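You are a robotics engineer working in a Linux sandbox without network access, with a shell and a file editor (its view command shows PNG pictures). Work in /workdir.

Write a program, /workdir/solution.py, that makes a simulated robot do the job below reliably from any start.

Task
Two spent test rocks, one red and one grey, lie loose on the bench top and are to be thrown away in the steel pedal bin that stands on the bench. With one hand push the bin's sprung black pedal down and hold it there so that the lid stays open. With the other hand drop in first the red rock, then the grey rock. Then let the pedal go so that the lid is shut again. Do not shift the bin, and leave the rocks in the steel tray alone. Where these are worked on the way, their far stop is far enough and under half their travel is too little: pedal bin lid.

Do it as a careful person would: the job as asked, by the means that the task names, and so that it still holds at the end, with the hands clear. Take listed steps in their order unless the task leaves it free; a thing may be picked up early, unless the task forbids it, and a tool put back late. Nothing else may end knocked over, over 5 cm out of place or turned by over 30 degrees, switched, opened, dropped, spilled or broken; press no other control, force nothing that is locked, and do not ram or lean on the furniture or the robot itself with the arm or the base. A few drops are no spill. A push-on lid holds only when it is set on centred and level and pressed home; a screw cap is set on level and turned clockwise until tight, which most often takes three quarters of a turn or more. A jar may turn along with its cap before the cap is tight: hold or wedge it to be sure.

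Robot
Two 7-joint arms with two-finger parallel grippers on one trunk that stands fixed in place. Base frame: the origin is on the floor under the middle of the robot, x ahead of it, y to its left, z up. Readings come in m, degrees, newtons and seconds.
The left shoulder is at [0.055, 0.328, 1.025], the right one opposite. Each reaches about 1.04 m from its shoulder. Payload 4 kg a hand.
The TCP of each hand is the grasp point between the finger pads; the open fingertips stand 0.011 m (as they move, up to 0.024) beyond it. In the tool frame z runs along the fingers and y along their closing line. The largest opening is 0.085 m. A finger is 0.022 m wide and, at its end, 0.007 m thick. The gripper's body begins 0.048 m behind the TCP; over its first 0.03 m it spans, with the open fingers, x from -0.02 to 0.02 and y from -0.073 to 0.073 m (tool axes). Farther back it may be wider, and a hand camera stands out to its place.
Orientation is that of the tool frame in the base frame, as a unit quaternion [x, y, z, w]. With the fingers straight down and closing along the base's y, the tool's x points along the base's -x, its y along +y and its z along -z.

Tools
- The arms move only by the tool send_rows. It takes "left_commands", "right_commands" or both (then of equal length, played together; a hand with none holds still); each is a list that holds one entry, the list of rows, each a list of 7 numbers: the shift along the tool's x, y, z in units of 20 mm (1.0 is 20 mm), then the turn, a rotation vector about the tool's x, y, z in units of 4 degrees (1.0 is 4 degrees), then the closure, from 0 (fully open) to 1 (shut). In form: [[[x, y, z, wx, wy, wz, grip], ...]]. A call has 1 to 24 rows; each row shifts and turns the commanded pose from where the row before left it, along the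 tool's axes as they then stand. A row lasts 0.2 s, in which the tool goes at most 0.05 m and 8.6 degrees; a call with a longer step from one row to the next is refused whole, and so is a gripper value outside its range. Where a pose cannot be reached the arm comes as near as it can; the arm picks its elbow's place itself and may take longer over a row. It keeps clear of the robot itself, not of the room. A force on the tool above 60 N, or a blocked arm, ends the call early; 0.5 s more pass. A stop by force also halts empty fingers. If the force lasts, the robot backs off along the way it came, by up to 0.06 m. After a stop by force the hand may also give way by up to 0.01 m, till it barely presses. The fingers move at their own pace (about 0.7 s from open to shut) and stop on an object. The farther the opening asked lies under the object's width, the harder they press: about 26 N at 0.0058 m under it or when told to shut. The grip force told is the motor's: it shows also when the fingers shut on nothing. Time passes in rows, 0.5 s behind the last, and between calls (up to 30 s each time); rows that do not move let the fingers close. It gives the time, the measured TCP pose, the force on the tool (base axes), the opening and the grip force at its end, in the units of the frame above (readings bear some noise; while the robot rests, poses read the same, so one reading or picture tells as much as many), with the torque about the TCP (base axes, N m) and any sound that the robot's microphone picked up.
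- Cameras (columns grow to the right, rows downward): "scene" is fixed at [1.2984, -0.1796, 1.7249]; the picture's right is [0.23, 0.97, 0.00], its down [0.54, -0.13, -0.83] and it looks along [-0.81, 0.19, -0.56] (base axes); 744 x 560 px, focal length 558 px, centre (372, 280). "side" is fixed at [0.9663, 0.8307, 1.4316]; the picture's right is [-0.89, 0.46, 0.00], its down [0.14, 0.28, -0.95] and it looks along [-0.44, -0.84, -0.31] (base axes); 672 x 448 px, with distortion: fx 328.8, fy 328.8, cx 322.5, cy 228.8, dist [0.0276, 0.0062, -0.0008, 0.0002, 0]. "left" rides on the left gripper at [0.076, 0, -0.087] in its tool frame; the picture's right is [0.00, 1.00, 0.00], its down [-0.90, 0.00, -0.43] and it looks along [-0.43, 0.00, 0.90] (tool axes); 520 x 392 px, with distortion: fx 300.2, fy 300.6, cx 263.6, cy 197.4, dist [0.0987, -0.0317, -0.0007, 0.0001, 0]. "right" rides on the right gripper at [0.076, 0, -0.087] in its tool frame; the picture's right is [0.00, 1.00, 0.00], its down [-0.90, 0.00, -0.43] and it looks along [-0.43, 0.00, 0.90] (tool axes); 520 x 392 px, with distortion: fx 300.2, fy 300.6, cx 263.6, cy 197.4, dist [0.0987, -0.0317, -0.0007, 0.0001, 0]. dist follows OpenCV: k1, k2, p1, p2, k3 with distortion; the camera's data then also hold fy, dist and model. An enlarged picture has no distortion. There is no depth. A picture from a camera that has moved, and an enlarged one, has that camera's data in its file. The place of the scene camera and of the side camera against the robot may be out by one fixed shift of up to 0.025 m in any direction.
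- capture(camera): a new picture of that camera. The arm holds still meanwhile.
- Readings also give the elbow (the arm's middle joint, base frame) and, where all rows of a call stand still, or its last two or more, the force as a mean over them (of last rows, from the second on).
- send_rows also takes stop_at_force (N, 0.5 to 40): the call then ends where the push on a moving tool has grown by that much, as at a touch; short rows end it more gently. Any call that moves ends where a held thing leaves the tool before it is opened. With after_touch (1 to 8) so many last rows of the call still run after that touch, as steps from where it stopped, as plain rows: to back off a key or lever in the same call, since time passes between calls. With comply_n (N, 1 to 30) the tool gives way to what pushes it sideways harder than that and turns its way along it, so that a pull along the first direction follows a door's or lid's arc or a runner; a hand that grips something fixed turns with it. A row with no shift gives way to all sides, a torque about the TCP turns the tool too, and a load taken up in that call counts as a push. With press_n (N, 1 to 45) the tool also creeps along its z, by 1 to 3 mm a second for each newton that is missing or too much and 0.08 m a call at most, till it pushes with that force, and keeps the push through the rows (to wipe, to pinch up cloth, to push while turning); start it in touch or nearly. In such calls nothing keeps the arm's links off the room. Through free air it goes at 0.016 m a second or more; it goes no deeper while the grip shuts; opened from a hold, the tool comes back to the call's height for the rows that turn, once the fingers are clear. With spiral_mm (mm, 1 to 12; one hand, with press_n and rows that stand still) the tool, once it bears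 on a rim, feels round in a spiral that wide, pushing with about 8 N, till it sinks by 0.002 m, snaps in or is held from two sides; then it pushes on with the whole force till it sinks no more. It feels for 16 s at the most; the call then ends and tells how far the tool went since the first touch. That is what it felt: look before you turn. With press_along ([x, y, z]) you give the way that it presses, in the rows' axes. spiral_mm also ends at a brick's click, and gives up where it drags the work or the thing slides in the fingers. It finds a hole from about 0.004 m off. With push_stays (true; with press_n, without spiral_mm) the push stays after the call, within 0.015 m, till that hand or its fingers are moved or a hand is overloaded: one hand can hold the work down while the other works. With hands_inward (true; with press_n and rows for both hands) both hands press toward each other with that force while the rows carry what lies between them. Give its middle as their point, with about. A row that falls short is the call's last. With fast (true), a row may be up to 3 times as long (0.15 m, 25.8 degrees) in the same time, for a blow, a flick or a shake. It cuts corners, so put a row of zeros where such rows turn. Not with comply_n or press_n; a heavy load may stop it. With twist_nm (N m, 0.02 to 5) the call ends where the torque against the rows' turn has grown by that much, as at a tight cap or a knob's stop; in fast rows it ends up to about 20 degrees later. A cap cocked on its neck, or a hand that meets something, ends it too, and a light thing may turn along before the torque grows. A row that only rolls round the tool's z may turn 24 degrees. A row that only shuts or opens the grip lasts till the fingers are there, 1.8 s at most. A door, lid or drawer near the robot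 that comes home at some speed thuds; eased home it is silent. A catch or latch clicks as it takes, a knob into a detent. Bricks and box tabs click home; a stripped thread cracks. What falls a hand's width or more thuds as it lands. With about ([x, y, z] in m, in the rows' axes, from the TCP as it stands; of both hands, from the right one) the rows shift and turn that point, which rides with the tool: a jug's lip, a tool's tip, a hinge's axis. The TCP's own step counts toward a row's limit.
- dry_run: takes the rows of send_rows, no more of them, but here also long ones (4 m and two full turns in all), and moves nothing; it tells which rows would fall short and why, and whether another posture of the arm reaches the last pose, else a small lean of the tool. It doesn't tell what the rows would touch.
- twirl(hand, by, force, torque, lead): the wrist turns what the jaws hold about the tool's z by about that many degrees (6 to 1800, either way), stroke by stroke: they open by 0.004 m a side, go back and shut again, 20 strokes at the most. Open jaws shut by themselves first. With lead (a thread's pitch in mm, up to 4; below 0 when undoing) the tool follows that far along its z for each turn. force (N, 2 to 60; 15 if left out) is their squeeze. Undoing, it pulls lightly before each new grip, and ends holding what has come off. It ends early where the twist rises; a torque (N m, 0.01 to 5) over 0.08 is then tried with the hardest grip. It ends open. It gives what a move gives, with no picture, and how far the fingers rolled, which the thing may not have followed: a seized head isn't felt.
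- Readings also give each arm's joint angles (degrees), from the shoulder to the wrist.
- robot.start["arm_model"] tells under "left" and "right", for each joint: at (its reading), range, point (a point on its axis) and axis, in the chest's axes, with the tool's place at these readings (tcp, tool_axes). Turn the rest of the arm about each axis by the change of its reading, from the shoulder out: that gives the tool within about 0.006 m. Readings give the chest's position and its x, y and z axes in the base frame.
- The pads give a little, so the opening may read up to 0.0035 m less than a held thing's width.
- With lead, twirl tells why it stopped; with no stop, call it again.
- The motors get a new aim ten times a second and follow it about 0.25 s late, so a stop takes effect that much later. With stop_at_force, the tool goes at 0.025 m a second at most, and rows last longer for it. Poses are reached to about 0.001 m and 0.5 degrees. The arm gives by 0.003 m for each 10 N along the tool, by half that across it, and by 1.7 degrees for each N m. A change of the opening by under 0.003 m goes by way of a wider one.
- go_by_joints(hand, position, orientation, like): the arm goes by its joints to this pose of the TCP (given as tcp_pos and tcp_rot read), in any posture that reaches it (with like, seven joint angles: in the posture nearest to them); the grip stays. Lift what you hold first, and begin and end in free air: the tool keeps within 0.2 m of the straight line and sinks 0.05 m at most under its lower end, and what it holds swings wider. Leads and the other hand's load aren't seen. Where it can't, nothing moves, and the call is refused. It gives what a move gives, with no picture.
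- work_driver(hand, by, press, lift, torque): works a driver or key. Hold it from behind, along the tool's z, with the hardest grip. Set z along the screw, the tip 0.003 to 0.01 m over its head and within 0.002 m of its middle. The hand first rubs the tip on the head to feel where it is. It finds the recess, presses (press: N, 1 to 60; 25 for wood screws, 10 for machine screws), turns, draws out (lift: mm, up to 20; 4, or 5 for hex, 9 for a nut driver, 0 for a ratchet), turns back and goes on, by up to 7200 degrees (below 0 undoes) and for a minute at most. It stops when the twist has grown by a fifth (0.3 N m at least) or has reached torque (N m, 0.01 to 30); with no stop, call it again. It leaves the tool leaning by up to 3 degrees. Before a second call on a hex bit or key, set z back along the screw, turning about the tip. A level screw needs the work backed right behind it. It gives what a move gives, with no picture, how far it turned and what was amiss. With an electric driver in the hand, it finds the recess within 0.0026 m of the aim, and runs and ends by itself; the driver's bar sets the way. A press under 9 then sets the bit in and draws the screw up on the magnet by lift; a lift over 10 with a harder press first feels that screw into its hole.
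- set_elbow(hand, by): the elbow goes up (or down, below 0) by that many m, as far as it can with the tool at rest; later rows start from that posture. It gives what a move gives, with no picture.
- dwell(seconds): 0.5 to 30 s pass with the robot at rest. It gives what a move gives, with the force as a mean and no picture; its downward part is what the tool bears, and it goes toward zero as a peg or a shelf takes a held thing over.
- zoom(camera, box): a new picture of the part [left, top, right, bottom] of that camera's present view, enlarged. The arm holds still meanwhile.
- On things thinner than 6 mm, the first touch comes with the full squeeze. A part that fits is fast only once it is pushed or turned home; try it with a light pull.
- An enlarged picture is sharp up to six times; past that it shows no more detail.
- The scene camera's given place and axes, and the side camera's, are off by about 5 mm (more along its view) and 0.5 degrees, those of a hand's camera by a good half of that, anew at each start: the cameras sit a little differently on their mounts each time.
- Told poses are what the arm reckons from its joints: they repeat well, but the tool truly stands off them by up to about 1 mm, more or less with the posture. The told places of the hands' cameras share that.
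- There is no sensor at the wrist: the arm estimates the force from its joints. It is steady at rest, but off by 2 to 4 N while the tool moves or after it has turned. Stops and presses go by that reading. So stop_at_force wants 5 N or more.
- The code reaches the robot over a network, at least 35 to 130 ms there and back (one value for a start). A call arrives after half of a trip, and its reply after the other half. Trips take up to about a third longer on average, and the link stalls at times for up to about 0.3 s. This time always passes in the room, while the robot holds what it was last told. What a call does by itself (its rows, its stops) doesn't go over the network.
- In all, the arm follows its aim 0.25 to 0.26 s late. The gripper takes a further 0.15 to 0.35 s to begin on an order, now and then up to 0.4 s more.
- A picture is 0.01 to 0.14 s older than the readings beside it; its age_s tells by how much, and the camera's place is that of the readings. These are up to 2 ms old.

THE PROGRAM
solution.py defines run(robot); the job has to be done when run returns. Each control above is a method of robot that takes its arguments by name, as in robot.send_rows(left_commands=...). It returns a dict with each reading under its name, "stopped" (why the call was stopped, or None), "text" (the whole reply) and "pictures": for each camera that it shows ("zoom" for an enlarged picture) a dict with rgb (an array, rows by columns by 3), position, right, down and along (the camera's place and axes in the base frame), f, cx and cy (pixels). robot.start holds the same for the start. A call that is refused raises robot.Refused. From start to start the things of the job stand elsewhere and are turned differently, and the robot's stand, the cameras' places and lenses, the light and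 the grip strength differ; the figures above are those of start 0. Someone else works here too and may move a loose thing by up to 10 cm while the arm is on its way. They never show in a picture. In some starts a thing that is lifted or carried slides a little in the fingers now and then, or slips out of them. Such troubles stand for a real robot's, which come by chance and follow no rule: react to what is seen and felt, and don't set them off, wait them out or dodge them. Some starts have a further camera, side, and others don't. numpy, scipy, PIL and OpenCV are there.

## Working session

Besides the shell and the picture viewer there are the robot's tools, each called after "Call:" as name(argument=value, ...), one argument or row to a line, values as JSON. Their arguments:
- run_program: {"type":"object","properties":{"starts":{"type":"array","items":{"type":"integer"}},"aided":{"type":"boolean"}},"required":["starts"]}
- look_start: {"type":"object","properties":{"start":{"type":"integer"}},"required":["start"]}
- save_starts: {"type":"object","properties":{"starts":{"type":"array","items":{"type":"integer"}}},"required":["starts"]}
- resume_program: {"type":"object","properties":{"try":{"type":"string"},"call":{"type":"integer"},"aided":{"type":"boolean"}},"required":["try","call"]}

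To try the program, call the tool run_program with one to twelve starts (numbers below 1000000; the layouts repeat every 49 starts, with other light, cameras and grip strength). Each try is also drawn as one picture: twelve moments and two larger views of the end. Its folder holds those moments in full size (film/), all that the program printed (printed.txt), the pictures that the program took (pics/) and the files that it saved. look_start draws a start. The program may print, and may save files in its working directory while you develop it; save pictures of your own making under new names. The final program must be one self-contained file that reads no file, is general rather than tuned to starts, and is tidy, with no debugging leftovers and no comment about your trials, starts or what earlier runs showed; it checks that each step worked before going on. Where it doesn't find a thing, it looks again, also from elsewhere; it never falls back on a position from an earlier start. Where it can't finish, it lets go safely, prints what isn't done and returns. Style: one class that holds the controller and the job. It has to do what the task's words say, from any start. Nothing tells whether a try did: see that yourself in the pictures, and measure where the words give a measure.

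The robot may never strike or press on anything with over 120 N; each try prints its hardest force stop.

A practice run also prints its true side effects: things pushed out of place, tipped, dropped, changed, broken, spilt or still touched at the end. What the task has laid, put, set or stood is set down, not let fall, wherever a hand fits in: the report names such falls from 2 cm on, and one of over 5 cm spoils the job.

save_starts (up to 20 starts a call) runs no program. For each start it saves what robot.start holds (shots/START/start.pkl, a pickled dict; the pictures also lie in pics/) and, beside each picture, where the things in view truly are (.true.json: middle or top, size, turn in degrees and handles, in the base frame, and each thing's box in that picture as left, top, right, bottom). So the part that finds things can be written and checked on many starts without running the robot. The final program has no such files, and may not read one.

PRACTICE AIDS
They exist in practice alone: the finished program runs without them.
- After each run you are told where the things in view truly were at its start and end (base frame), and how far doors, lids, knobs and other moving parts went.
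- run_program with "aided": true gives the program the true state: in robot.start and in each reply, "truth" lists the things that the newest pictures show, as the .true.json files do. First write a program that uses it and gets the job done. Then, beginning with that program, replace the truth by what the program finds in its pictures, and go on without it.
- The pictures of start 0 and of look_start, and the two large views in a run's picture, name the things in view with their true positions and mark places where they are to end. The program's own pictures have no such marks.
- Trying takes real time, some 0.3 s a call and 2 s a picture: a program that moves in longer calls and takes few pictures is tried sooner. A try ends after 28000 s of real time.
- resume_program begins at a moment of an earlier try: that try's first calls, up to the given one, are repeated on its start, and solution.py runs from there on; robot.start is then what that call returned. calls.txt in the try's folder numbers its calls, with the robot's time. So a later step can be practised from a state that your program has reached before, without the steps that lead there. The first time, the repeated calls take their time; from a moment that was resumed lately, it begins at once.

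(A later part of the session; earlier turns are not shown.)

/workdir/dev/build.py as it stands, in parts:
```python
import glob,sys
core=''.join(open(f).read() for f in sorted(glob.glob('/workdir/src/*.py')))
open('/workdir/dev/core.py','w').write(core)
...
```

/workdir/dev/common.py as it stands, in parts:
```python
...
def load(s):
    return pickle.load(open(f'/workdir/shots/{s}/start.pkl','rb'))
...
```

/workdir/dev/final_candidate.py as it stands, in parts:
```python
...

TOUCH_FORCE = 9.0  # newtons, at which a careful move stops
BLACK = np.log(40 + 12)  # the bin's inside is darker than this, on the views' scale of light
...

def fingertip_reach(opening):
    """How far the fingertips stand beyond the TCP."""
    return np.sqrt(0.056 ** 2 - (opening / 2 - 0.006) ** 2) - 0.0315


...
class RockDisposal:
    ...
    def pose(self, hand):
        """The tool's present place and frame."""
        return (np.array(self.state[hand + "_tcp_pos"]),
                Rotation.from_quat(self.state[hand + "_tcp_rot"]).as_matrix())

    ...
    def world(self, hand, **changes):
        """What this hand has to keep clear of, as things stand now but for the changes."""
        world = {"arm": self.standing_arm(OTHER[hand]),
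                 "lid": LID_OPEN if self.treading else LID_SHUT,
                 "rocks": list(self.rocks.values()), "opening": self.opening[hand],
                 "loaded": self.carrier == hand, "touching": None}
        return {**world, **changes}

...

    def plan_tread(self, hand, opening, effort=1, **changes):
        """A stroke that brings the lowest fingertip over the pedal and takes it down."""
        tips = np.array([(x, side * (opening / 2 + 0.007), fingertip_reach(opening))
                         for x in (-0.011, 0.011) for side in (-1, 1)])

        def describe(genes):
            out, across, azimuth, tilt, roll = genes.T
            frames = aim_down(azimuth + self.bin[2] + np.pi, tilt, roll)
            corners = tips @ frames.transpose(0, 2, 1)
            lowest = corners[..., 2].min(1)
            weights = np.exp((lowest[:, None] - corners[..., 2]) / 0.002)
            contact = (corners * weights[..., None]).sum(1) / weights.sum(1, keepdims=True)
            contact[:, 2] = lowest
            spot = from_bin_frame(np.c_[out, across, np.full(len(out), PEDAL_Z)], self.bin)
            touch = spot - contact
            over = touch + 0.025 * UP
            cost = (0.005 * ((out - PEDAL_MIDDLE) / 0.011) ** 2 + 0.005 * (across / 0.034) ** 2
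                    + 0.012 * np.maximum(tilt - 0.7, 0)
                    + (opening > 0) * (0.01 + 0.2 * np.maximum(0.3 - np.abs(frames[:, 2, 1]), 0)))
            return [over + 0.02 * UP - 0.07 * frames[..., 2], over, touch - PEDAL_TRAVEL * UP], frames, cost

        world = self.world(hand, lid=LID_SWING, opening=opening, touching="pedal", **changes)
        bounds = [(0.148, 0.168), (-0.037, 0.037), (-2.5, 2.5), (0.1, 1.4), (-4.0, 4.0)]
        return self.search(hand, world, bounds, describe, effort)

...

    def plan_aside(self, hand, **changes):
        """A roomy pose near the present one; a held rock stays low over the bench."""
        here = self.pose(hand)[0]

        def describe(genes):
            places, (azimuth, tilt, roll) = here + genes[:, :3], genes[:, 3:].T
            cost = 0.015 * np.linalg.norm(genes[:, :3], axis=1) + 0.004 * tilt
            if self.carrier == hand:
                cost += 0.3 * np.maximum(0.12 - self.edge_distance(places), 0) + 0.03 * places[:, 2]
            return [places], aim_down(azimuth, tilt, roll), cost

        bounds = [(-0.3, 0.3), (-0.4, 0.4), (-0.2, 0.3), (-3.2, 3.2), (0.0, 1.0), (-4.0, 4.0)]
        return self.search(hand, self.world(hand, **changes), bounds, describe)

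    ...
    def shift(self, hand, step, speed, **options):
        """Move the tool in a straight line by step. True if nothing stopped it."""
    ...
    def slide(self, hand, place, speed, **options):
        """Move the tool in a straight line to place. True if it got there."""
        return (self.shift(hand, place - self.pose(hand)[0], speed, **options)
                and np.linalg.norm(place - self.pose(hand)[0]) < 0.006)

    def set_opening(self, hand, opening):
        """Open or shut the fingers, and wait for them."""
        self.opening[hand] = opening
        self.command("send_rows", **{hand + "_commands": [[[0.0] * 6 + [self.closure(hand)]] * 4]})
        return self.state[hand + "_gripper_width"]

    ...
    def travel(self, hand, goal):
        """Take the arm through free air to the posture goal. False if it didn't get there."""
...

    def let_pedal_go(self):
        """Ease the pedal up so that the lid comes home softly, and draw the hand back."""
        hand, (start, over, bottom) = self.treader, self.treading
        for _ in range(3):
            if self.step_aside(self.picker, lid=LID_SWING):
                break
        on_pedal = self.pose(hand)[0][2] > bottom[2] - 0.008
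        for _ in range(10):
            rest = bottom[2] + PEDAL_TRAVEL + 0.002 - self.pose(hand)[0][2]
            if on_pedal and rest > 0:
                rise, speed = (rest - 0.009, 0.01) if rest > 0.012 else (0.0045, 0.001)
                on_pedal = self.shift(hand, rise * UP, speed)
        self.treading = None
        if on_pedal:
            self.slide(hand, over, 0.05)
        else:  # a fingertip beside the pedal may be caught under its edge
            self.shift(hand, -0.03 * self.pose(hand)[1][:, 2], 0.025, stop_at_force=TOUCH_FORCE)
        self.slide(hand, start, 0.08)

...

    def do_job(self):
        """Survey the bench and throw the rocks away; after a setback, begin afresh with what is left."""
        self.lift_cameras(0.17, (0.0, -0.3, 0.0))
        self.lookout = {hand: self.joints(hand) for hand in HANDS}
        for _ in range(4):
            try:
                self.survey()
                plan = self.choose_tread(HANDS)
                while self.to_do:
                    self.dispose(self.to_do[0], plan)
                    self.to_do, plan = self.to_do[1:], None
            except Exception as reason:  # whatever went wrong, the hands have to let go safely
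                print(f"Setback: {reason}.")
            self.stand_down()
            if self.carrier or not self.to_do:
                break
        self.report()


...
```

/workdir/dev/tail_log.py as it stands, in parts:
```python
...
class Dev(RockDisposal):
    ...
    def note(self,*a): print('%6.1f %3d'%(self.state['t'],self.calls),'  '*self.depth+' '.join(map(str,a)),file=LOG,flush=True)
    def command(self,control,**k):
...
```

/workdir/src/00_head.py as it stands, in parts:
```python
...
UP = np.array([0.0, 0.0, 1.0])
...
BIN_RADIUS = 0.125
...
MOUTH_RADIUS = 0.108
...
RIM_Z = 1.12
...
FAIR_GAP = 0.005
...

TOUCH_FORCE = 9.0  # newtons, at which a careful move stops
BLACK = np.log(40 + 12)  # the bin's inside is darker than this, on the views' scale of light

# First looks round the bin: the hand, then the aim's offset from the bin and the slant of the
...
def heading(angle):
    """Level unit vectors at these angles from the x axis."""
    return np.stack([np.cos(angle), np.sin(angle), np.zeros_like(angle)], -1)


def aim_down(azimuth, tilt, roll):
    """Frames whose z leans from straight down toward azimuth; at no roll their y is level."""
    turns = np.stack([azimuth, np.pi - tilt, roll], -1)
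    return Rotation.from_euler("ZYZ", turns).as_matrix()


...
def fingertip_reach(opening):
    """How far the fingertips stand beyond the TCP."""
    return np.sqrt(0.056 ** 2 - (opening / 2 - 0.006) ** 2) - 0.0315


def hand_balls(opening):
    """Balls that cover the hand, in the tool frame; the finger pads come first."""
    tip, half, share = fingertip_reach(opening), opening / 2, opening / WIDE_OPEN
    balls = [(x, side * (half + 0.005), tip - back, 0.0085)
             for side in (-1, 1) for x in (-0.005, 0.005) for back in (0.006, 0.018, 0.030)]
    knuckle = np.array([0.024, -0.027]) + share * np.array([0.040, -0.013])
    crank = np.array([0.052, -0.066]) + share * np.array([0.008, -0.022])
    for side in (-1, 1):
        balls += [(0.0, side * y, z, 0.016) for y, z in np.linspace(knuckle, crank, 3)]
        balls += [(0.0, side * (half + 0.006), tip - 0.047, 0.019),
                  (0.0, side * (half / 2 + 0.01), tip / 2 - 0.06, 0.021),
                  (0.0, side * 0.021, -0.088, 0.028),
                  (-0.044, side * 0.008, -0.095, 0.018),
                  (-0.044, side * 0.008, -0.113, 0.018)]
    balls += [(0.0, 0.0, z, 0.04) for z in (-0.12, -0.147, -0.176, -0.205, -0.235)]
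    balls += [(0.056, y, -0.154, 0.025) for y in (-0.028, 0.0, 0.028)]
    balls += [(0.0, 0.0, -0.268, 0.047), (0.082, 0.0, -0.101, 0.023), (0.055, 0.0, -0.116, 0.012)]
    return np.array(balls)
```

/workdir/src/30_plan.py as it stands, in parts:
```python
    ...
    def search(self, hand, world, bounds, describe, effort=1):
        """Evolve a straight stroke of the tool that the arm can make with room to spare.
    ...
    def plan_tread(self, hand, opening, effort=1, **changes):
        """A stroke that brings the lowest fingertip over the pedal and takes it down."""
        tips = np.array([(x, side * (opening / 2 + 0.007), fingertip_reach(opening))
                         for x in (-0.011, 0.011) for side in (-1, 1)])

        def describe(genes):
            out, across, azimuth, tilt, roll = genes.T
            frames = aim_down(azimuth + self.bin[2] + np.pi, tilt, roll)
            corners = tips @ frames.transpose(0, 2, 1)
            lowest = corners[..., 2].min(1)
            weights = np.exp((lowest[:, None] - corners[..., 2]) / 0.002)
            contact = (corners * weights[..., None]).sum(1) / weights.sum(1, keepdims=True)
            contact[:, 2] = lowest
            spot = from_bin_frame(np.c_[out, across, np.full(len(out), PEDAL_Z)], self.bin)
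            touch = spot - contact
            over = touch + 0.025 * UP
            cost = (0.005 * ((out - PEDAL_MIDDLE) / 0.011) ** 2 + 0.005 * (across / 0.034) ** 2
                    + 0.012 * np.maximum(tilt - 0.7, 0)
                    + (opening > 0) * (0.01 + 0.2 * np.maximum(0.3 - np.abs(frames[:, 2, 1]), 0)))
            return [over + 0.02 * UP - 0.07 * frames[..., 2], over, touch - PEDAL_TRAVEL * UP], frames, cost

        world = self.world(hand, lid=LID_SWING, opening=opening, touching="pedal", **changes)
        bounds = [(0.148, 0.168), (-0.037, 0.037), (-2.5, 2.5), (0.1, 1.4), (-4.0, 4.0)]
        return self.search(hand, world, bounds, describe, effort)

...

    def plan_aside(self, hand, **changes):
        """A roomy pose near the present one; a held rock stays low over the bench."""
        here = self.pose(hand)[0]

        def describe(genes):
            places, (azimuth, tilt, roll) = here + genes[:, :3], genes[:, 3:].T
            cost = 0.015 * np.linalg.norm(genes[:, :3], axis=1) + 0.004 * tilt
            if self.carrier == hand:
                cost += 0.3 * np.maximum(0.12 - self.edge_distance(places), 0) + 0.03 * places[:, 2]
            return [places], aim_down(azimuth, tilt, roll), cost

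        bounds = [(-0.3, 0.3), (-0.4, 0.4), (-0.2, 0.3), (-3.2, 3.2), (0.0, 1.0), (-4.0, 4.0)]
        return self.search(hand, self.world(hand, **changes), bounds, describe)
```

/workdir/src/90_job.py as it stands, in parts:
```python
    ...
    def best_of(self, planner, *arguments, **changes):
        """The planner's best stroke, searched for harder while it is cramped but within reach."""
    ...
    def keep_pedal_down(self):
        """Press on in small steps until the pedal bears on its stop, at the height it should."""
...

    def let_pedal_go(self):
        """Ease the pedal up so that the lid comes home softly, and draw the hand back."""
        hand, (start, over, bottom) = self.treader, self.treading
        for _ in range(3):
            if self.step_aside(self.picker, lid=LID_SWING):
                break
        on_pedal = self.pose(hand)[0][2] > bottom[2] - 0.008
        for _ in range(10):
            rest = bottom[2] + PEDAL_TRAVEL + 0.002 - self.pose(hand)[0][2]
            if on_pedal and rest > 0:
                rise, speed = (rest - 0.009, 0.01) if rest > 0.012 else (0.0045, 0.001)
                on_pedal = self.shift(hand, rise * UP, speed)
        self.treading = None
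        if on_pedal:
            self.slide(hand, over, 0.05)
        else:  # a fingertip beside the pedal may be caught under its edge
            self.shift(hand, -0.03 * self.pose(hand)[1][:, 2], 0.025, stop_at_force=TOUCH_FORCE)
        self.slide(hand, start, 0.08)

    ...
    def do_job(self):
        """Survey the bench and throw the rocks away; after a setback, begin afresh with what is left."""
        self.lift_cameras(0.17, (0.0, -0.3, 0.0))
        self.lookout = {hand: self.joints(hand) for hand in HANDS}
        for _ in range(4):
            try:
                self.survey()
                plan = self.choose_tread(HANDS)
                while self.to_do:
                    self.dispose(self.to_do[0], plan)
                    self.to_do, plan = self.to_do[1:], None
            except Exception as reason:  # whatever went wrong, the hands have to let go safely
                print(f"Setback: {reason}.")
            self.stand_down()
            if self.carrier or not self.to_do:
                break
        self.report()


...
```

Call:
resume_program(
  try="028_start3958",
  call=81,
  aided=true,
)

```text
start 3958: the program ran to its end; ended at 269 s after 73 calls; force stops 0; side effects: none; picture: runs/031_start3958/film.png
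truly, at the start (base frame, m): pedal bin lid middle [0.719, -0.287, 1.138], turned to -0.0 degrees (shut 0.0, open 94.0); test rock middle [0.523, -0.059, 0.789], turned -108.0 degrees; pedal bin middle [0.719, -0.288, 0.947], turned 167.0 degrees; test rock middle [0.622, 0.071, 0.789], turned 48.0 degrees
truly, at the end (base frame, m): pedal bin lid middle [0.717, -0.286, 1.139], turned to -0.0 degrees (shut 0.0, open 94.0); test rock middle [0.724, -0.316, 0.814], turned -133.0 degrees; pedal bin middle [0.717, -0.288, 0.948], turned 166.0 degrees; test rock middle [0.789, -0.221, 0.813], turned -23.0 degrees; pedal middle [0.755, -0.144, 0.814], turned to -0.0 degrees (shut 0.0, open 6.0); soil tamper middle [0.74, -0.046, 0.842], turned -90.0 degrees; sleeved rod middle [0.91, -0.07, 0.855], turned 60.0 degrees; sleeved rod middle [0.97, -0.07, 0.855], turned -100.0 degrees; sleeved rod middle [0.91, 0.05, 0.855], turned -40.0 degrees; rod rack middle [0.94, 0.02, 0.796], turned -90.0 degrees; weighing cup middle [0.98, -0.21, 0.815], turned -90.0 degrees; sleeved rod middle [0.97, -0.01, 0.855], turned -150.0 degrees; sleeved rod middle [0.97, 0.05, 0.855], turned 160.0 degrees; sleeved rod middle [0.97, 0.11, 0.855], turned 110.0 degrees; bench scale tare button middle [0.924, -0.435, 0.794], slid to -0.0 (shut 0.0, open 0.002); bench scale middle [1.01, -0.38, 0.784], turned -90.0 degrees
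truly, parts that move: pedal bin lid turns from 0 (shut) to 94 (open) degrees: -0 at the start, -0 to 68.4 on the way, -0 at the end; pedal turns from 0 (shut) to 6 (open) degrees: 6.5 at the start, -0 to 6.5 on the way, -0 at the end; bench scale tare button slides from 0 (shut) to 2 (open) mm: -0 at the start, -0 to -0 on the way, -0 at the end
above 186 [13.9, 12.7, 13.8] [-0.5, 1.4, 0.1] [([0.719, -0.287, 0.949], 166.0, 1)]
[0.622, -0.2068, 1.1407] stopped in row 14 (left hand): the force on the tool changed by as much as was asked; the commanded pose now lies on the row's line, as far along as the tool got
touch 197 [2.2, 2.3, 2.2, 2.2, 2.3, 2.4] [1.0, -0.7, 2.2] [([0.718, -0.288, 0.948], 166.0, 0)]
press 205 [2.3, 2.5, 2.4, 2.5, 2.6, 2.5] [1.1, -0.8, 5.2] [([0.718, -0.288, 0.948], 166.0, 0)]
off 216 [2.7, 2.7, 2.8, 2.9, 3.0, 2.9] [-0.2, -0.9, 0.1] [([0.717, -0.288, 0.948], 166.0, 0)]
away 227 [3.4, 3.3, 3.2, 3.3, 3.3, 3.5] [0.5, -0.2, -0.6] [([0.717, -0.288, 0.948], 166.0, 0)]
released 239 [-0.8, -0.8, -0.6, -0.5, -0.4, -0.3] [1.0, -0.8, -0.7] [([0.717, -0.288, 0.948], 166.0, 0)]
released 246 [-0.2, -0.9, -0.9, -1.1, -1.3, -1.0] [0.7, -0.8, -0.7] [([0.717, -0.288, 0.948], 166.0, 0)]
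released 269 [-0.9, -0.7, -0.3, -0.1, -0.3, -0.1, -0.1, 0.3, 0.1, 0.4, 0.1, 0.1, -0.1, -0.1, 0.0, 0.3, 0.2, 0.3, 0.3, 0.4] [1.1, -0.7, -0.5] [([0.717, -0.288, 0.948], 166.0, 0)]
```

```bash
cd /workdir && cat > solution.py <<'EOF'
import numpy as np
from scipy.spatial.transform import Rotation
def run(robot):
    s=robot.start
    def bin_():
        return [(t['centre'],t.get('yaw'),t.get('tilt')) for t in robot.capture(camera='scene')['truth'] if t['name']=='pedal bin']
    def watch(tag,n=6):
        F=[]
        for _ in range(n):
            r=robot.dwell(seconds=.5);F.append(r['right_ft_force'][2])
        print(tag,'%.0f'%r['t'],F,r['right_tcp_pos'],bin_())
    def go(h,d,n,**k):
        nonlocal s
        F=Rotation.from_quat(s[h+'_tcp_rot']).as_matrix()
        row=(np.array(d)@F/n/0.02).tolist()+[0,0,0,1.0]
        s=robot.send_rows(**{h+'_commands':[[row]*n]},**k)
    F=Rotation.from_quat(s['left_tcp_rot']).as_matrix()
    u=-F[:,2]*[1,1,0];u/=np.linalg.norm(u)
    go('left',.12*u+[0,0,.02],12);watch('away',8)
    for k in range(5):
        go('right',[0,0,.001],3);watch('relax%d'%k,8)
    go('right',[0,0,.04],24);watch('released');watch('released');watch('released',20)
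EOF
```

```text
(no output)
```

Call:
resume_program(
  try="028_start3958",
  call=81,
  aided=true,
)

```text
start 3958: the program ran to its end; ended at 286 s after 96 calls; force stops 0; side effects: bin was pushed out of place; picture: runs/032_start3958/film.png
truly, at the start (base frame, m): pedal bin lid middle [0.719, -0.287, 1.138], turned to -0.0 degrees (shut 0.0, open 94.0); test rock middle [0.523, -0.059, 0.789], turned -108.0 degrees; pedal bin middle [0.719, -0.288, 0.947], turned 167.0 degrees; test rock middle [0.622, 0.071, 0.789], turned 48.0 degrees
truly, at the end (base frame, m): pedal bin lid middle [0.78, -0.401, 1.139], turned to -0.0 degrees (shut 0.0, open 94.0); test rock middle [0.788, -0.432, 0.814], turned -132.0 degrees; pedal bin middle [0.78, -0.403, 0.948], turned 168.0 degrees; test rock middle [0.849, -0.333, 0.813], turned -22.0 degrees; soil tamper middle [0.74, -0.046, 0.842], turned -90.0 degrees; pedal middle [0.813, -0.257, 0.814], turned to -0.0 degrees (shut 0.0, open 6.0); sleeved rod middle [0.91, -0.07, 0.855], turned 60.0 degrees; sleeved rod middle [0.97, -0.07, 0.855], turned -100.0 degrees; sleeved rod middle [0.91, 0.05, 0.855], turned -40.0 degrees; rod rack middle [0.94, 0.02, 0.796], turned -90.0 degrees; weighing cup middle [0.98, -0.21, 0.815], turned -90.0 degrees; sleeved rod middle [0.97, -0.01, 0.855], turned -150.0 degrees; sleeved rod middle [0.97, 0.05, 0.855], turned 160.0 degrees; sleeved rod middle [0.97, 0.11, 0.855], turned 110.0 degrees; bench scale tare button middle [0.93, -0.437, 0.794], slid to -0.0 (shut 0.0, open 0.002); bench scale middle [1.015, -0.381, 0.784], turned -90.0 degrees
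truly, parts that move: pedal bin lid turns from 0 (shut) to 94 (open) degrees: -0 at the start, -0 to 68.5 on the way, -0 at the end; pedal turns from 0 (shut) to 6 (open) degrees: 6.5 at the start, 0 to 6.5 on the way, -0 at the end; bench scale tare button slides from 0 (shut) to 2 (open) mm: -0 at the start, -0 to -0 on the way, -0 at the end
away 192 [14.1, 12.8, 13.9, 13.8, 13.8, 12.1, 12.5, 13.6] [0.7051, -0.1286, 0.8097] [([0.718, -0.287, 0.948], 166.0, 0)]
relax0 202 [12.1, 13.8, 13.2, 12.0, 11.6, 14.5, 13.6, 11.6] [0.7051, -0.1283, 0.8097] [([0.718, -0.288, 0.948], 166.0, 0)]
relax1 213 [10.2, 10.8, 12.3, 12.1, 11.2, 12.2, 12.0, 14.0] [0.705, -0.1282, 0.8098] [([0.719, -0.287, 0.948], 166.0, 0)]
relax2 223 [10.2, 10.1, 9.7, 9.4, 10.9, 10.2, 9.0, 8.9] [0.7052, -0.1283, 0.8099] [([0.719, -0.288, 0.948], 166.0, 0)]
relax3 234 [9.8, 10.3, 9.1, 8.3, 10.1, 9.6, 7.2, 9.6] [0.7045, -0.1282, 0.8099] [([0.722, -0.287, 0.948], 168.0, 0)]
relax4 244 [10.2, 10.2, 9.5, 9.0, 9.0, 7.7, 7.6, 8.9] [0.7045, -0.1282, 0.8098] [([0.722, -0.287, 0.948], 168.0, 0)]
released 256 [0.3, 0.0, 0.1, 0.2, 0.5, 0.4] [0.7033, -0.1296, 0.841] [([0.778, -0.376, 0.949], 171.0, 1)]
released 263 [0.5, 0.4, 0.3, 0.3, 0.3, 0.3] [0.7033, -0.1296, 0.841] [([0.78, -0.394, 0.948], 170.0, 0)]
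released 286 [0.5, 0.5, 0.5, 0.7, 0.7, 0.4, 0.1, 0.1, -0.1, -0.1, 0.0, 0.2, 0.1, 0.0, -0.1, -0.1, -0.1, 0.0, 0.1, 0.2] [0.7033, -0.1296, 0.841] [([0.78, -0.403, 0.948], 168.0, 0)]
```

```bash
cd /workdir && cp -r src src_v5 && cat dev/tail_log.py dev/build.py && python3 - <<'EOF'
import re
def sub(path, old, new):
    s=open(path).read(); assert s.count(old)==1,(path,old,s.count(old)); open(path,'w').write(s.replace(old,new))
import glob
for f in sorted(glob.glob('src/*.py')):
    s=open(f).read()
    for k in ('def fingertip_reach','def plan_tread','def plan_aside','def let_pedal_go','def do_job','TOUCH_FORCE = '):
        if k in s: print(k,f)
EOF
```

```text
import pickle, time, traceback, sys
LOG=open('log.txt','w')
def fmt(x):
    if isinstance(x,dict):
        if 'gap' in x: return 'gap %.3f cost %.3f genes %s'%(x['gap'],x['cost'],np.round(x['genes'],3).tolist())
        if 'place' in x: return 'rock %s'%np.round(x['place'][:2],3).tolist()
        return 'view' if 'rgb' in x else 'dict'
    if isinstance(x,np.ndarray): return str(np.round(x,3).tolist()) if x.size<8 else 'arr'
    if isinstance(x,(list,tuple)): return '['+', '.join(fmt(y) for y in x[:6])+']'
    if isinstance(x,float): return '%.3f'%x
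    return str(x)
class Dev(RockDisposal):
    depth=0;calls=0
    def note(self,*a): print('%6.1f %3d'%(self.state['t'],self.calls),'  '*self.depth+' '.join(map(str,a)),file=LOG,flush=True)
    def command(self,control,**k):
        try: r=super().command(control,**k)
        except self.robot.Refused as e: self.note('REFUSED',control,str(e)[:260],np.round(k.get('like',[0])).tolist(),'from',self.state.get(k.get('hand','')+'_joint angles'));raise
        self.calls+=1
        if control=='go_by_joints':
            q=np.array(r[k['hand']+'_joint angles']);d=q-k['like']
            if np.abs(d).max()>12: self.note('LIKE',np.round(k['like']).tolist(),'miss',np.round(d).tolist(),'elbow off %.3f'%np.linalg.norm(np.diff(self.forward(k['hand'],np.radians([q,k['like']]))[2][:,3],axis=0)))
        extra=[l for l in r['text'].split('\n') if 'heard' in l]
        if r['stopped'] or extra:
            self.note('!!',control,r['stopped'],extra,[(np.round(r[h+'_tcp_pos'],3).tolist(),r[h+'_ft_force'],r[h+'_gripper_width']) for h in HANDS])
            if r['stopped']: print('STOP t=%.0f'%r['t'],str(r['stopped'])[:90])
        return r
    def look(self,camera):
        v=super().look(camera);self.calls+=1
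        self.raw.append((camera,{k:v[k] for k in('rgb','position','right','down','along','f','fy','cx','cy','dist')},{k:x for k,x in self.state.items() if k not in('pictures','text','arm_model','truth')}))
        self.note('look',camera,'#%d'%(len(self.raw)-1));return v
def wrap(name):
    f=getattr(Dev,name)
    def g(self,*a,**k):
        big=name in('survey','find_bin','tread','fetch','pinch','drop','let_pedal_go','search_for','choose_tread','dispose','step_aside','stand_down','put_back')
        if big: self.note('>',name,*[fmt(x) for x in a if isinstance(x,str)])
        self.depth+=big
        try: r=f(self,*a,**k)
        except Exception as e: self.note('EXC',name,repr(e));raise
        finally: self.depth-=big
        if name not in('slide','travel','go_to') or not r: self.note(name,*[fmt(x) for x in a if isinstance(x,str)],k.get('effort',''),'->',fmt(r))
        if name=='choose_tread': self.note('  gaps',np.round(self.gap(self.treader,r['postures'],self.world(self.treader,lid=LID_SWING,opening=r['world']['opening'],touching='pedal',arm=POST,rocks=[])),4),np.degrees(r['postures'][-1]).round(),self.treader,r['world']['opening'])
        if name=='fit_bin': self.note('  match',np.round(np.ravel(pedal_score(self.views[-1],r[None],0.006)),2))
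        if name=='keep_pedal_down': self.note('  height %.4f'%(self.pose(self.treader)[0][2]-self.treading[-1][2]),self.state[self.treader+'_ft_force'])
        return r
    setattr(Dev,name,g)
for n in 'survey find_bin spot_bin fit_bin find_rock tread fetch pinch drop let_pedal_go search_for choose_tread dispose step_aside plan_tread plan_pick plan_drop plan_aside barred lid_is_open keep_pedal_down slide travel go_to set_opening stand_down put_back'.split(): wrap(n)
def run(robot):
    J=Dev(robot);J.raw=[]
    try: J.do_job()
    finally: pickle.dump((robot.start,J.raw),open('views.pkl','wb'))
import glob,sys
core=''.join(open(f).read() for f in sorted(glob.glob('/workdir/src/*.py')))
open('/workdir/dev/core.py','w').write(core)
if len(sys.argv)>1:
    tail='' if sys.argv[1]=='final' else '\n\n'+open(sys.argv[1]).read()
    open('/workdir/solution.py','w').write(core+tail)
def fingertip_reach src/00_head.py
TOUCH_FORCE =  src/00_head.py
def plan_tread src/30_plan.py
def plan_aside src/30_plan.py
def let_pedal_go src/90_job.py
def do_job src/90_job.py
```

```bash
cd /workdir && python3 - <<'EOF'
def sub(path, old, new):
    s=open(path).read(); assert s.count(old)==1,(path,old,s.count(old)); open(path,'w').write(s.replace(old,new))
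sub('src/00_head.py','''def hand_balls(opening):''','''def lowest_tip(frames, opening):
    """For each tool frame, the way from the TCP to where the fingertips first meet a level surface."""
    tips = np.array([(x, side * (opening / 2 + 0.007), fingertip_reach(opening))
                     for x in (-0.011, 0.011) for side in (-1, 1)])
    corners = tips @ frames.transpose(0, 2, 1)
    lowest = corners[..., 2].min(1)
    weights = np.exp((lowest[:, None] - corners[..., 2]) / 0.002)
    contact = (corners * weights[..., None]).sum(1) / weights.sum(1, keepdims=True)
    return np.c_[contact[:, :2], lowest]


def hand_balls(opening):''')
sub('src/00_head.py','''TOUCH_FORCE = 9.0  # newtons, at which a careful move stops
''','''TOUCH_FORCE = 9.0  # newtons, at which a careful move stops
WAVER = 0.45  # newtons; the push on the pedal changes less than this between readings if the bin is still
''')
sub('src/30_plan.py','''        tips = np.array([(x, side * (opening / 2 + 0.007), fingertip_reach(opening))
                         for x in (-0.011, 0.011) for side in (-1, 1)])

        def describe(genes):
            out, across''','''        def describe(genes):
            out, across''')
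sub('src/30_plan.py','''            corners = tips @ frames.transpose(0, 2, 1)
            lowest = corners[..., 2].min(1)
            weights = np.exp((lowest[:, None] - corners[..., 2]) / 0.002)
            contact = (corners * weights[..., None]).sum(1) / weights.sum(1, keepdims=True)
            contact[:, 2] = lowest
''','')
sub('src/30_plan.py','touch = spot - contact','touch = spot - lowest_tip(frames, opening)')
sub('src/30_plan.py','''    def plan_aside(''','''    def plan_rim(self, hand, effort=1):
        """A stroke that brings the shut fingertips down to 20 mm over the open bin's rim."""
        def describe(genes):
            side, azimuth, tilt, roll = genes.T
            frames = aim_down(azimuth, tilt, roll)
            spot = np.r_[self.bin[:2], RIM_Z] + (MOUTH_RADIUS + BIN_RADIUS) / 2 * heading(side)
            touch = spot - lowest_tip(frames, 0.0)
            return [touch + 0.06 * UP, touch + 0.02 * UP, touch - 0.008 * UP][:2], frames, 0.01 * tilt

        bounds = [(-4.0, 4.0), (-3.2, 3.2), (0.0, 1.3), (-4.0, 4.0)]
        return self.search(hand, self.world(hand, opening=0.0), bounds, describe, effort)

    def plan_aside('''.replace(', touch - 0.008 * UP][:2]',']'))
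sub('src/90_job.py','''    def let_pedal_go(self):''','''    def steady_bin(self):
        """If a rock has set the bin rocking, lay the free fingertips on its rim until it stands still."""
        hand = self.picker
        for _ in range(3):
            pushes = [self.command("dwell", seconds=0.5)[self.treader + "_ft_force"][2] for _ in range(10)]
            if np.abs(np.diff(pushes)).mean() < WAVER:
                return
            self.set_opening(hand, 0.0)
            plan = self.best_of(self.plan_rim, hand)
            if plan["gap"] < FAIR_GAP or not self.travel(hand, plan["postures"][0]):
                return
            self.slide(hand, plan["points"][-1] - 0.028 * UP, 0.0125, stop_at_force=TOUCH_FORCE)
            self.shift(hand, -0.003 * UP, 0.005)
            self.command("dwell", seconds=4.0)
            self.slide(hand, plan["points"][0], 0.025)
            self.keep_pedal_down()

    def let_pedal_go(self):''')
sub('src/90_job.py','''                    self.to_do, plan = self.to_do[1:], None
''','''                    self.to_do, plan = self.to_do[1:], None
                    self.steady_bin()
''')
s=open('dev/tail_log.py').read()
s=s.replace("'stand_down','put_back')","'stand_down','put_back','steady_bin')").replace("stand_down put_back'.split()","stand_down put_back steady_bin plan_rim'.split()")
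s=s.replace("        extra=[l for l","        if control=='dwell' and k['seconds']==0.5:\n            self.P=getattr(self,'P',[])+[r[self.treader+'_ft_force'][2]]\n            if len(self.P)==10: self.note('WAVER %.2f'%np.abs(np.diff(self.P)).mean(),self.P);print('waver %.2f'%np.abs(np.diff(self.P)).mean());self.P=[]\n        extra=[l for l")
open('dev/tail_log.py','w').write(s)
EOF
python3 dev/build.py dev/tail_log.py && grep -n "def plan_rim" -A12 solution.py; cat runs/028_start3958/log.txt | grep -v "look\|find_rock" | tail -60 | cut -c1-220
```

```text
622:    def plan_rim(self, hand, effort=1):
623-        """A stroke that brings the shut fingertips down to 20 mm over the open bin's rim."""
624-        def describe(genes):
625-            side, azimuth, tilt, roll = genes.T
626-            frames = aim_down(azimuth, tilt, roll)
627-            spot = np.r_[self.bin[:2], RIM_Z] + (MOUTH_RADIUS + BIN_RADIUS) / 2 * heading(side)
628-            touch = spot - lowest_tip(frames, 0.0)
629-            return [touch + 0.06 * UP, touch + 0.02 * UP], frames, 0.01 * tilt
630-
631-        bounds = [(-4.0, 4.0), (-3.2, 3.2), (0.0, 1.3), (-4.0, 4.0)]
632-        return self.search(hand, self.world(hand, opening=0.0), bounds, describe, effort)
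633-
634-    def plan_aside(self, hand, **changes):
  42.6  27 > dispose red
  42.6  27   plan_pick left  -> gap 0.010 cost 0.052 genes [-2.814, -0.94, -0.051]
  42.6  27   barred red  -> True
  42.6  27   > fetch red
  74.5  28     set_opening left  -> 0.072
  74.5  28     plan_pick left 1 -> gap 0.064 cost 0.003 genes [-3.227, -0.026, 0.0]
  78.4  29     > pinch red
  86.9  34       set_opening left  -> 0.043
  88.3  35       set_opening left  -> 0.043
  91.0  36     pinch red  -> True
  91.0  36   fetch red  -> True
  91.0  36   > tread
  93.4  37     set_opening right  -> 0.000
  93.4  37     > step_aside left
  93.4  37       plan_aside left  -> gap 0.066 cost 0.032 genes [0.017, 0.213, -0.011, -1.648, 0.0, -3.653]
  95.8  38     step_aside left  -> True
 111.3  47     fit_bin  -> [0.723, -0.288, 1.354]
 111.3  47       match [0.61 0.61]
 120.5  49     !! send_rows None ['heard: click'] [([0.703, -0.128, 0.821], [-5.6, -0.4, 12.2], 0.0), ([0.545, 0.155, 0.9], [1.2, -1.2, 0.5], 0.0425)]
 125.1  54     keep_pedal_down  -> None
 125.1  54       height 0.0006 [-8.4, -1.6, 15.7]
 125.1  54   tread  -> None
 125.1  54   > drop red
 125.1  54     plan_drop left 1 -> gap 0.040 cost 0.023 genes [-0.028, 0.003, -0.037, -1.008, 0.943, 2.91, 0.289, 0.305]
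 131.8  57     keep_pedal_down  -> None
 131.8  57       height 0.0005 [-6.7, -1.3, 15.1]
 131.8  58     lid_is_open left scene  -> True
 137.8  60     !! send_rows None ['heard: thud'] [([0.703, -0.129, 0.81], [-6.2, -0.9, 15.3], 0.0), ([0.689, -0.277, 1.164], [-0.4, 0.2, 0.0], 0.0596)]
 137.8  60     set_opening left  -> 0.060
 139.8  61   drop red  -> True
 139.8  61 dispose red  -> None
 139.8  61 > dispose grey
 139.8  61   > fetch grey
 139.8  61     keep_pedal_down  -> None
 139.8  61       height 0.0005 [-5.9, -1.3, 15.0]
 141.7  62     set_opening left  -> 0.071
 141.7  62     plan_pick left 1 -> gap 0.041 cost 0.008 genes [-0.6, -0.09, -0.022]
 152.7  67     > pinch grey
 161.3  72       set_opening left  -> 0.037
 162.8  73       set_opening left  -> 0.037
 165.4  74     pinch grey  -> True
 165.4  74   fetch grey  -> True
 165.4  74   > drop grey
 165.4  74     plan_drop left 1 -> gap 0.041 cost 0.022 genes [-0.006, 0.031, -0.03, -0.696, 0.904, 3.125, 0.709, 0.143]
 172.7  77     keep_pedal_down  -> None
 172.7  77       height 0.0006 [-4.0, -1.8, 14.2]
 172.7  78     lid_is_open left scene  -> True
 177.8  80     !! send_rows None ['heard: thud'] [([0.705, -0.129, 0.81], [-3.6, -1.7, 15.2], 0.0), ([0.71, -0.251, 1.159], [-0.9, 0.5, -0.6], 0.0607)]
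 177.8  80     set_opening left  -> 0.061
 179.7  81   drop grey  -> True
 179.7  81 dispose grey  -> None
 179.7  81 > stand_down
 179.7  81   > let_pedal_go
 179.7  81     > step_aside left
 179.7  81       plan_aside left  -> gap 0.084 cost 0.006 genes [-0.089, 0.195, -0.032, -0.544, 0.33, 2.983]
 184.1  83     step_aside left  -> True
 193.8  86     !! send_rows None ['heard: thud'] [([0.704, -0.132, 0.838], [-0.2, -3.4, 7.9], 0.0), ([0.6, -0.033, 1.177], [-1.2, 0.6, 0.7], 0.0607)]
 207.1  90   let_pedal_go  -> None
 238.8 105 stand_down  -> None
 238.8 108 lid_is_open scene right left  -> False
```

```bash
cd /workdir && python3 - <<'EOF'
s=open('dev/tail_log.py').read()
s=s[:s.index('def run(robot):')]+'''def run(robot):
    import pickle
    st=pickle.load(open('/workdir/runs/028_start3958/views.pkl','rb'))[0] if False else None
    if 'arm_model' not in robot.start: print('no arm model', list(robot.start))
    J=Dev(robot);J.raw=[]
    J.bin=np.array([0.723,-0.288,1.354]);J.treader,J.picker='right','left'
    p,F=J.pose('right');b=p-[0,0,.0006];o=b+[0,0,.0295+.025]
    J.treading=(o+.02*UP-.07*F[:,2],o,b);J.opening={'right':0.0,'left':0.06}
    J.steady_bin();J.let_pedal_go()
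    robot.dwell(seconds=25)
'''
s=s.replace("    import pickle\n    st=pickle.load(open('/workdir/runs/028_start3958/views.pkl','rb'))[0] if False else None\n","")
open('dev/tail_steady.py','w').write(s)
EOF
python3 dev/build.py dev/tail_steady.py
```

```text
(no output)
```

Call:
resume_program(
  try="028_start3958",
  call=81,
)

```text
start 3958: the program ran to its end; ended at 277 s after 38 calls; force stops 0; side effects: none; picture: runs/033_start3958/film.png
truly, at the start (base frame, m): pedal bin lid middle [0.719, -0.287, 1.138], turned to -0.0 degrees (shut 0.0, open 94.0); test rock middle [0.523, -0.059, 0.789], turned -108.0 degrees; pedal bin middle [0.719, -0.288, 0.947], turned 167.0 degrees; test rock middle [0.622, 0.071, 0.789], turned 48.0 degrees
truly, at the end (base frame, m): pedal bin lid middle [0.717, -0.285, 1.139], turned to -0.0 degrees (shut 0.0, open 94.0); test rock middle [0.724, -0.315, 0.814], turned -133.0 degrees; pedal bin middle [0.717, -0.288, 0.948], turned 166.0 degrees; test rock middle [0.789, -0.22, 0.813], turned -23.0 degrees; soil tamper middle [0.74, -0.046, 0.842], turned -90.0 degrees; pedal middle [0.755, -0.143, 0.814], turned to -0.0 degrees (shut 0.0, open 6.0); sleeved rod middle [0.91, -0.07, 0.855], turned 60.0 degrees; sleeved rod middle [0.91, 0.05, 0.855], turned -40.0 degrees; sleeved rod middle [0.97, -0.07, 0.855], turned -100.0 degrees; rod rack middle [0.94, 0.02, 0.796], turned -90.0 degrees; sleeved rod middle [0.97, -0.01, 0.855], turned -150.0 degrees; weighing cup middle [0.98, -0.21, 0.815], turned -90.0 degrees; sleeved rod middle [0.97, 0.05, 0.855], turned 160.0 degrees; sleeved rod middle [0.97, 0.11, 0.855], turned 110.0 degrees; bench scale tare button middle [0.924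, -0.435, 0.794], slid to -0.0 (shut 0.0, open 0.002)
truly, parts that move: pedal bin lid turns from 0 (shut) to 94 (open) degrees: -0 at the start, -0 to 68.4 on the way, -0 at the end; pedal turns from 0 (shut) to 6 (open) degrees: 6.5 at the start, 0 to 6.5 on the way, -0 at the end; bench scale tare button slides from 0 (shut) to 2 (open) mm: -0 at the start, -0 to -0 on the way, -0 at the end
waver 0.89
waver 0.06
```

```bash
cd /workdir && cut -c1-260 runs/033_start3958/log.txt
```

```text
 179.7   0 > steady_bin
 191.1  10   WAVER 0.89 [14.1, 15.7, 15.0, 13.7, 13.8, 13.2, 12.4, 12.5, 11.9, 14.1]
 193.3  11   set_opening left  -> 0.000
 193.3  11   plan_rim left 1 -> gap 0.020 cost 0.021 genes [-3.923, -0.759, 0.722, -3.327]
 212.9  17   keep_pedal_down  -> None
 212.9  17     height 0.0006 [-0.2, -0.9, 14.8]
 224.2  27   WAVER 0.06 [14.6, 14.6, 14.5, 14.5, 14.6, 14.6, 14.7, 14.6, 14.5, 14.5]
 224.2  27 steady_bin  -> None
 224.2  27 > let_pedal_go
 224.2  27   > step_aside left
 224.2  27     plan_aside left  -> gap 0.051 cost 0.007 genes [-0.077, 0.144, -0.029, -0.628, 0.318, 2.779]
 228.5  30   step_aside left  -> True
 238.0  33   !! send_rows None ['heard: thud'] [([0.703, -0.128, 0.838], [-2.4, 0.6, 8.5], 0.0), ([0.559, -0.056, 1.171], [0.3, 0.0, 0.0], 0.0)]
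 251.3  37 let_pedal_go  -> None
```

```bash
cd /workdir && python3 - <<'EOF'
s=open('dev/tail_log.py').read()
s=s.replace("        return r\n    def look(","""        if control=='dwell' and k['seconds']==0.5 and not self.to_do and getattr(self,'fake',0)<10:
            self.fake=getattr(self,'fake',0)+1
            key=self.treader+'_ft_force';r={**r,key:[0,0,r[key][2]+self.fake%2]}
        return r
    def look(""")
open('dev/tail_force.py','w').write(s)
EOF
python3 dev/build.py dev/tail_force.py; python3 -c "
print([(s,s%49) for s in (4938,5918,5880+3,5880+9,5880+14,5880+19,5880+22,5880+27,5880+31,5880+33,5880+36,5880+37)])"; grep -c thud runs/02[358]*/log.txt | tr '\n' ' '
```

```text
[(4938, 38), (5918, 38), (5883, 3), (5889, 9), (5894, 14), (5899, 19), (5902, 22), (5907, 27), (5911, 31), (5913, 33), (5916, 36), (5917, 37)]
runs/023_start1001/log.txt:2 runs/023_start1003/log.txt:2 runs/023_start1005/log.txt:3 runs/023_start1007/log.txt:2 runs/023_start1008/log.txt:2 runs/023_start1009/log.txt:3 runs/023_start1010/log.txt:2 runs/023_start1014/log.txt:2 runs/023_start983/log.txt:3 runs/023_start991/log.txt:2 runs/023_start995/log.txt:2 runs/023_start996/log.txt:3 runs/025_start1961/log.txt:2 runs/025_start1962/log.txt:2 runs/025_start1964/log.txt:2 runs/025_start1965/log.txt:3 runs/025_start1966/log.txt:3 runs/025_start1972/log.txt:2 runs/025_start1973/log.txt:2 runs/025_start1974/log.txt:2 runs/025_start1979/log.txt:2 runs/025_start1980/log.txt:2 runs/025_start1984/log.txt:3 runs/025_start1986/log.txt:2 runs/028_start2977/log.txt:3 runs/028_start3932/log.txt:2 runs/028_start3946/log.txt:2 runs/028_start3957/log.txt:2 runs/028_start3958/log.txt:3 runs/028_start4937/log.txt:2 
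```

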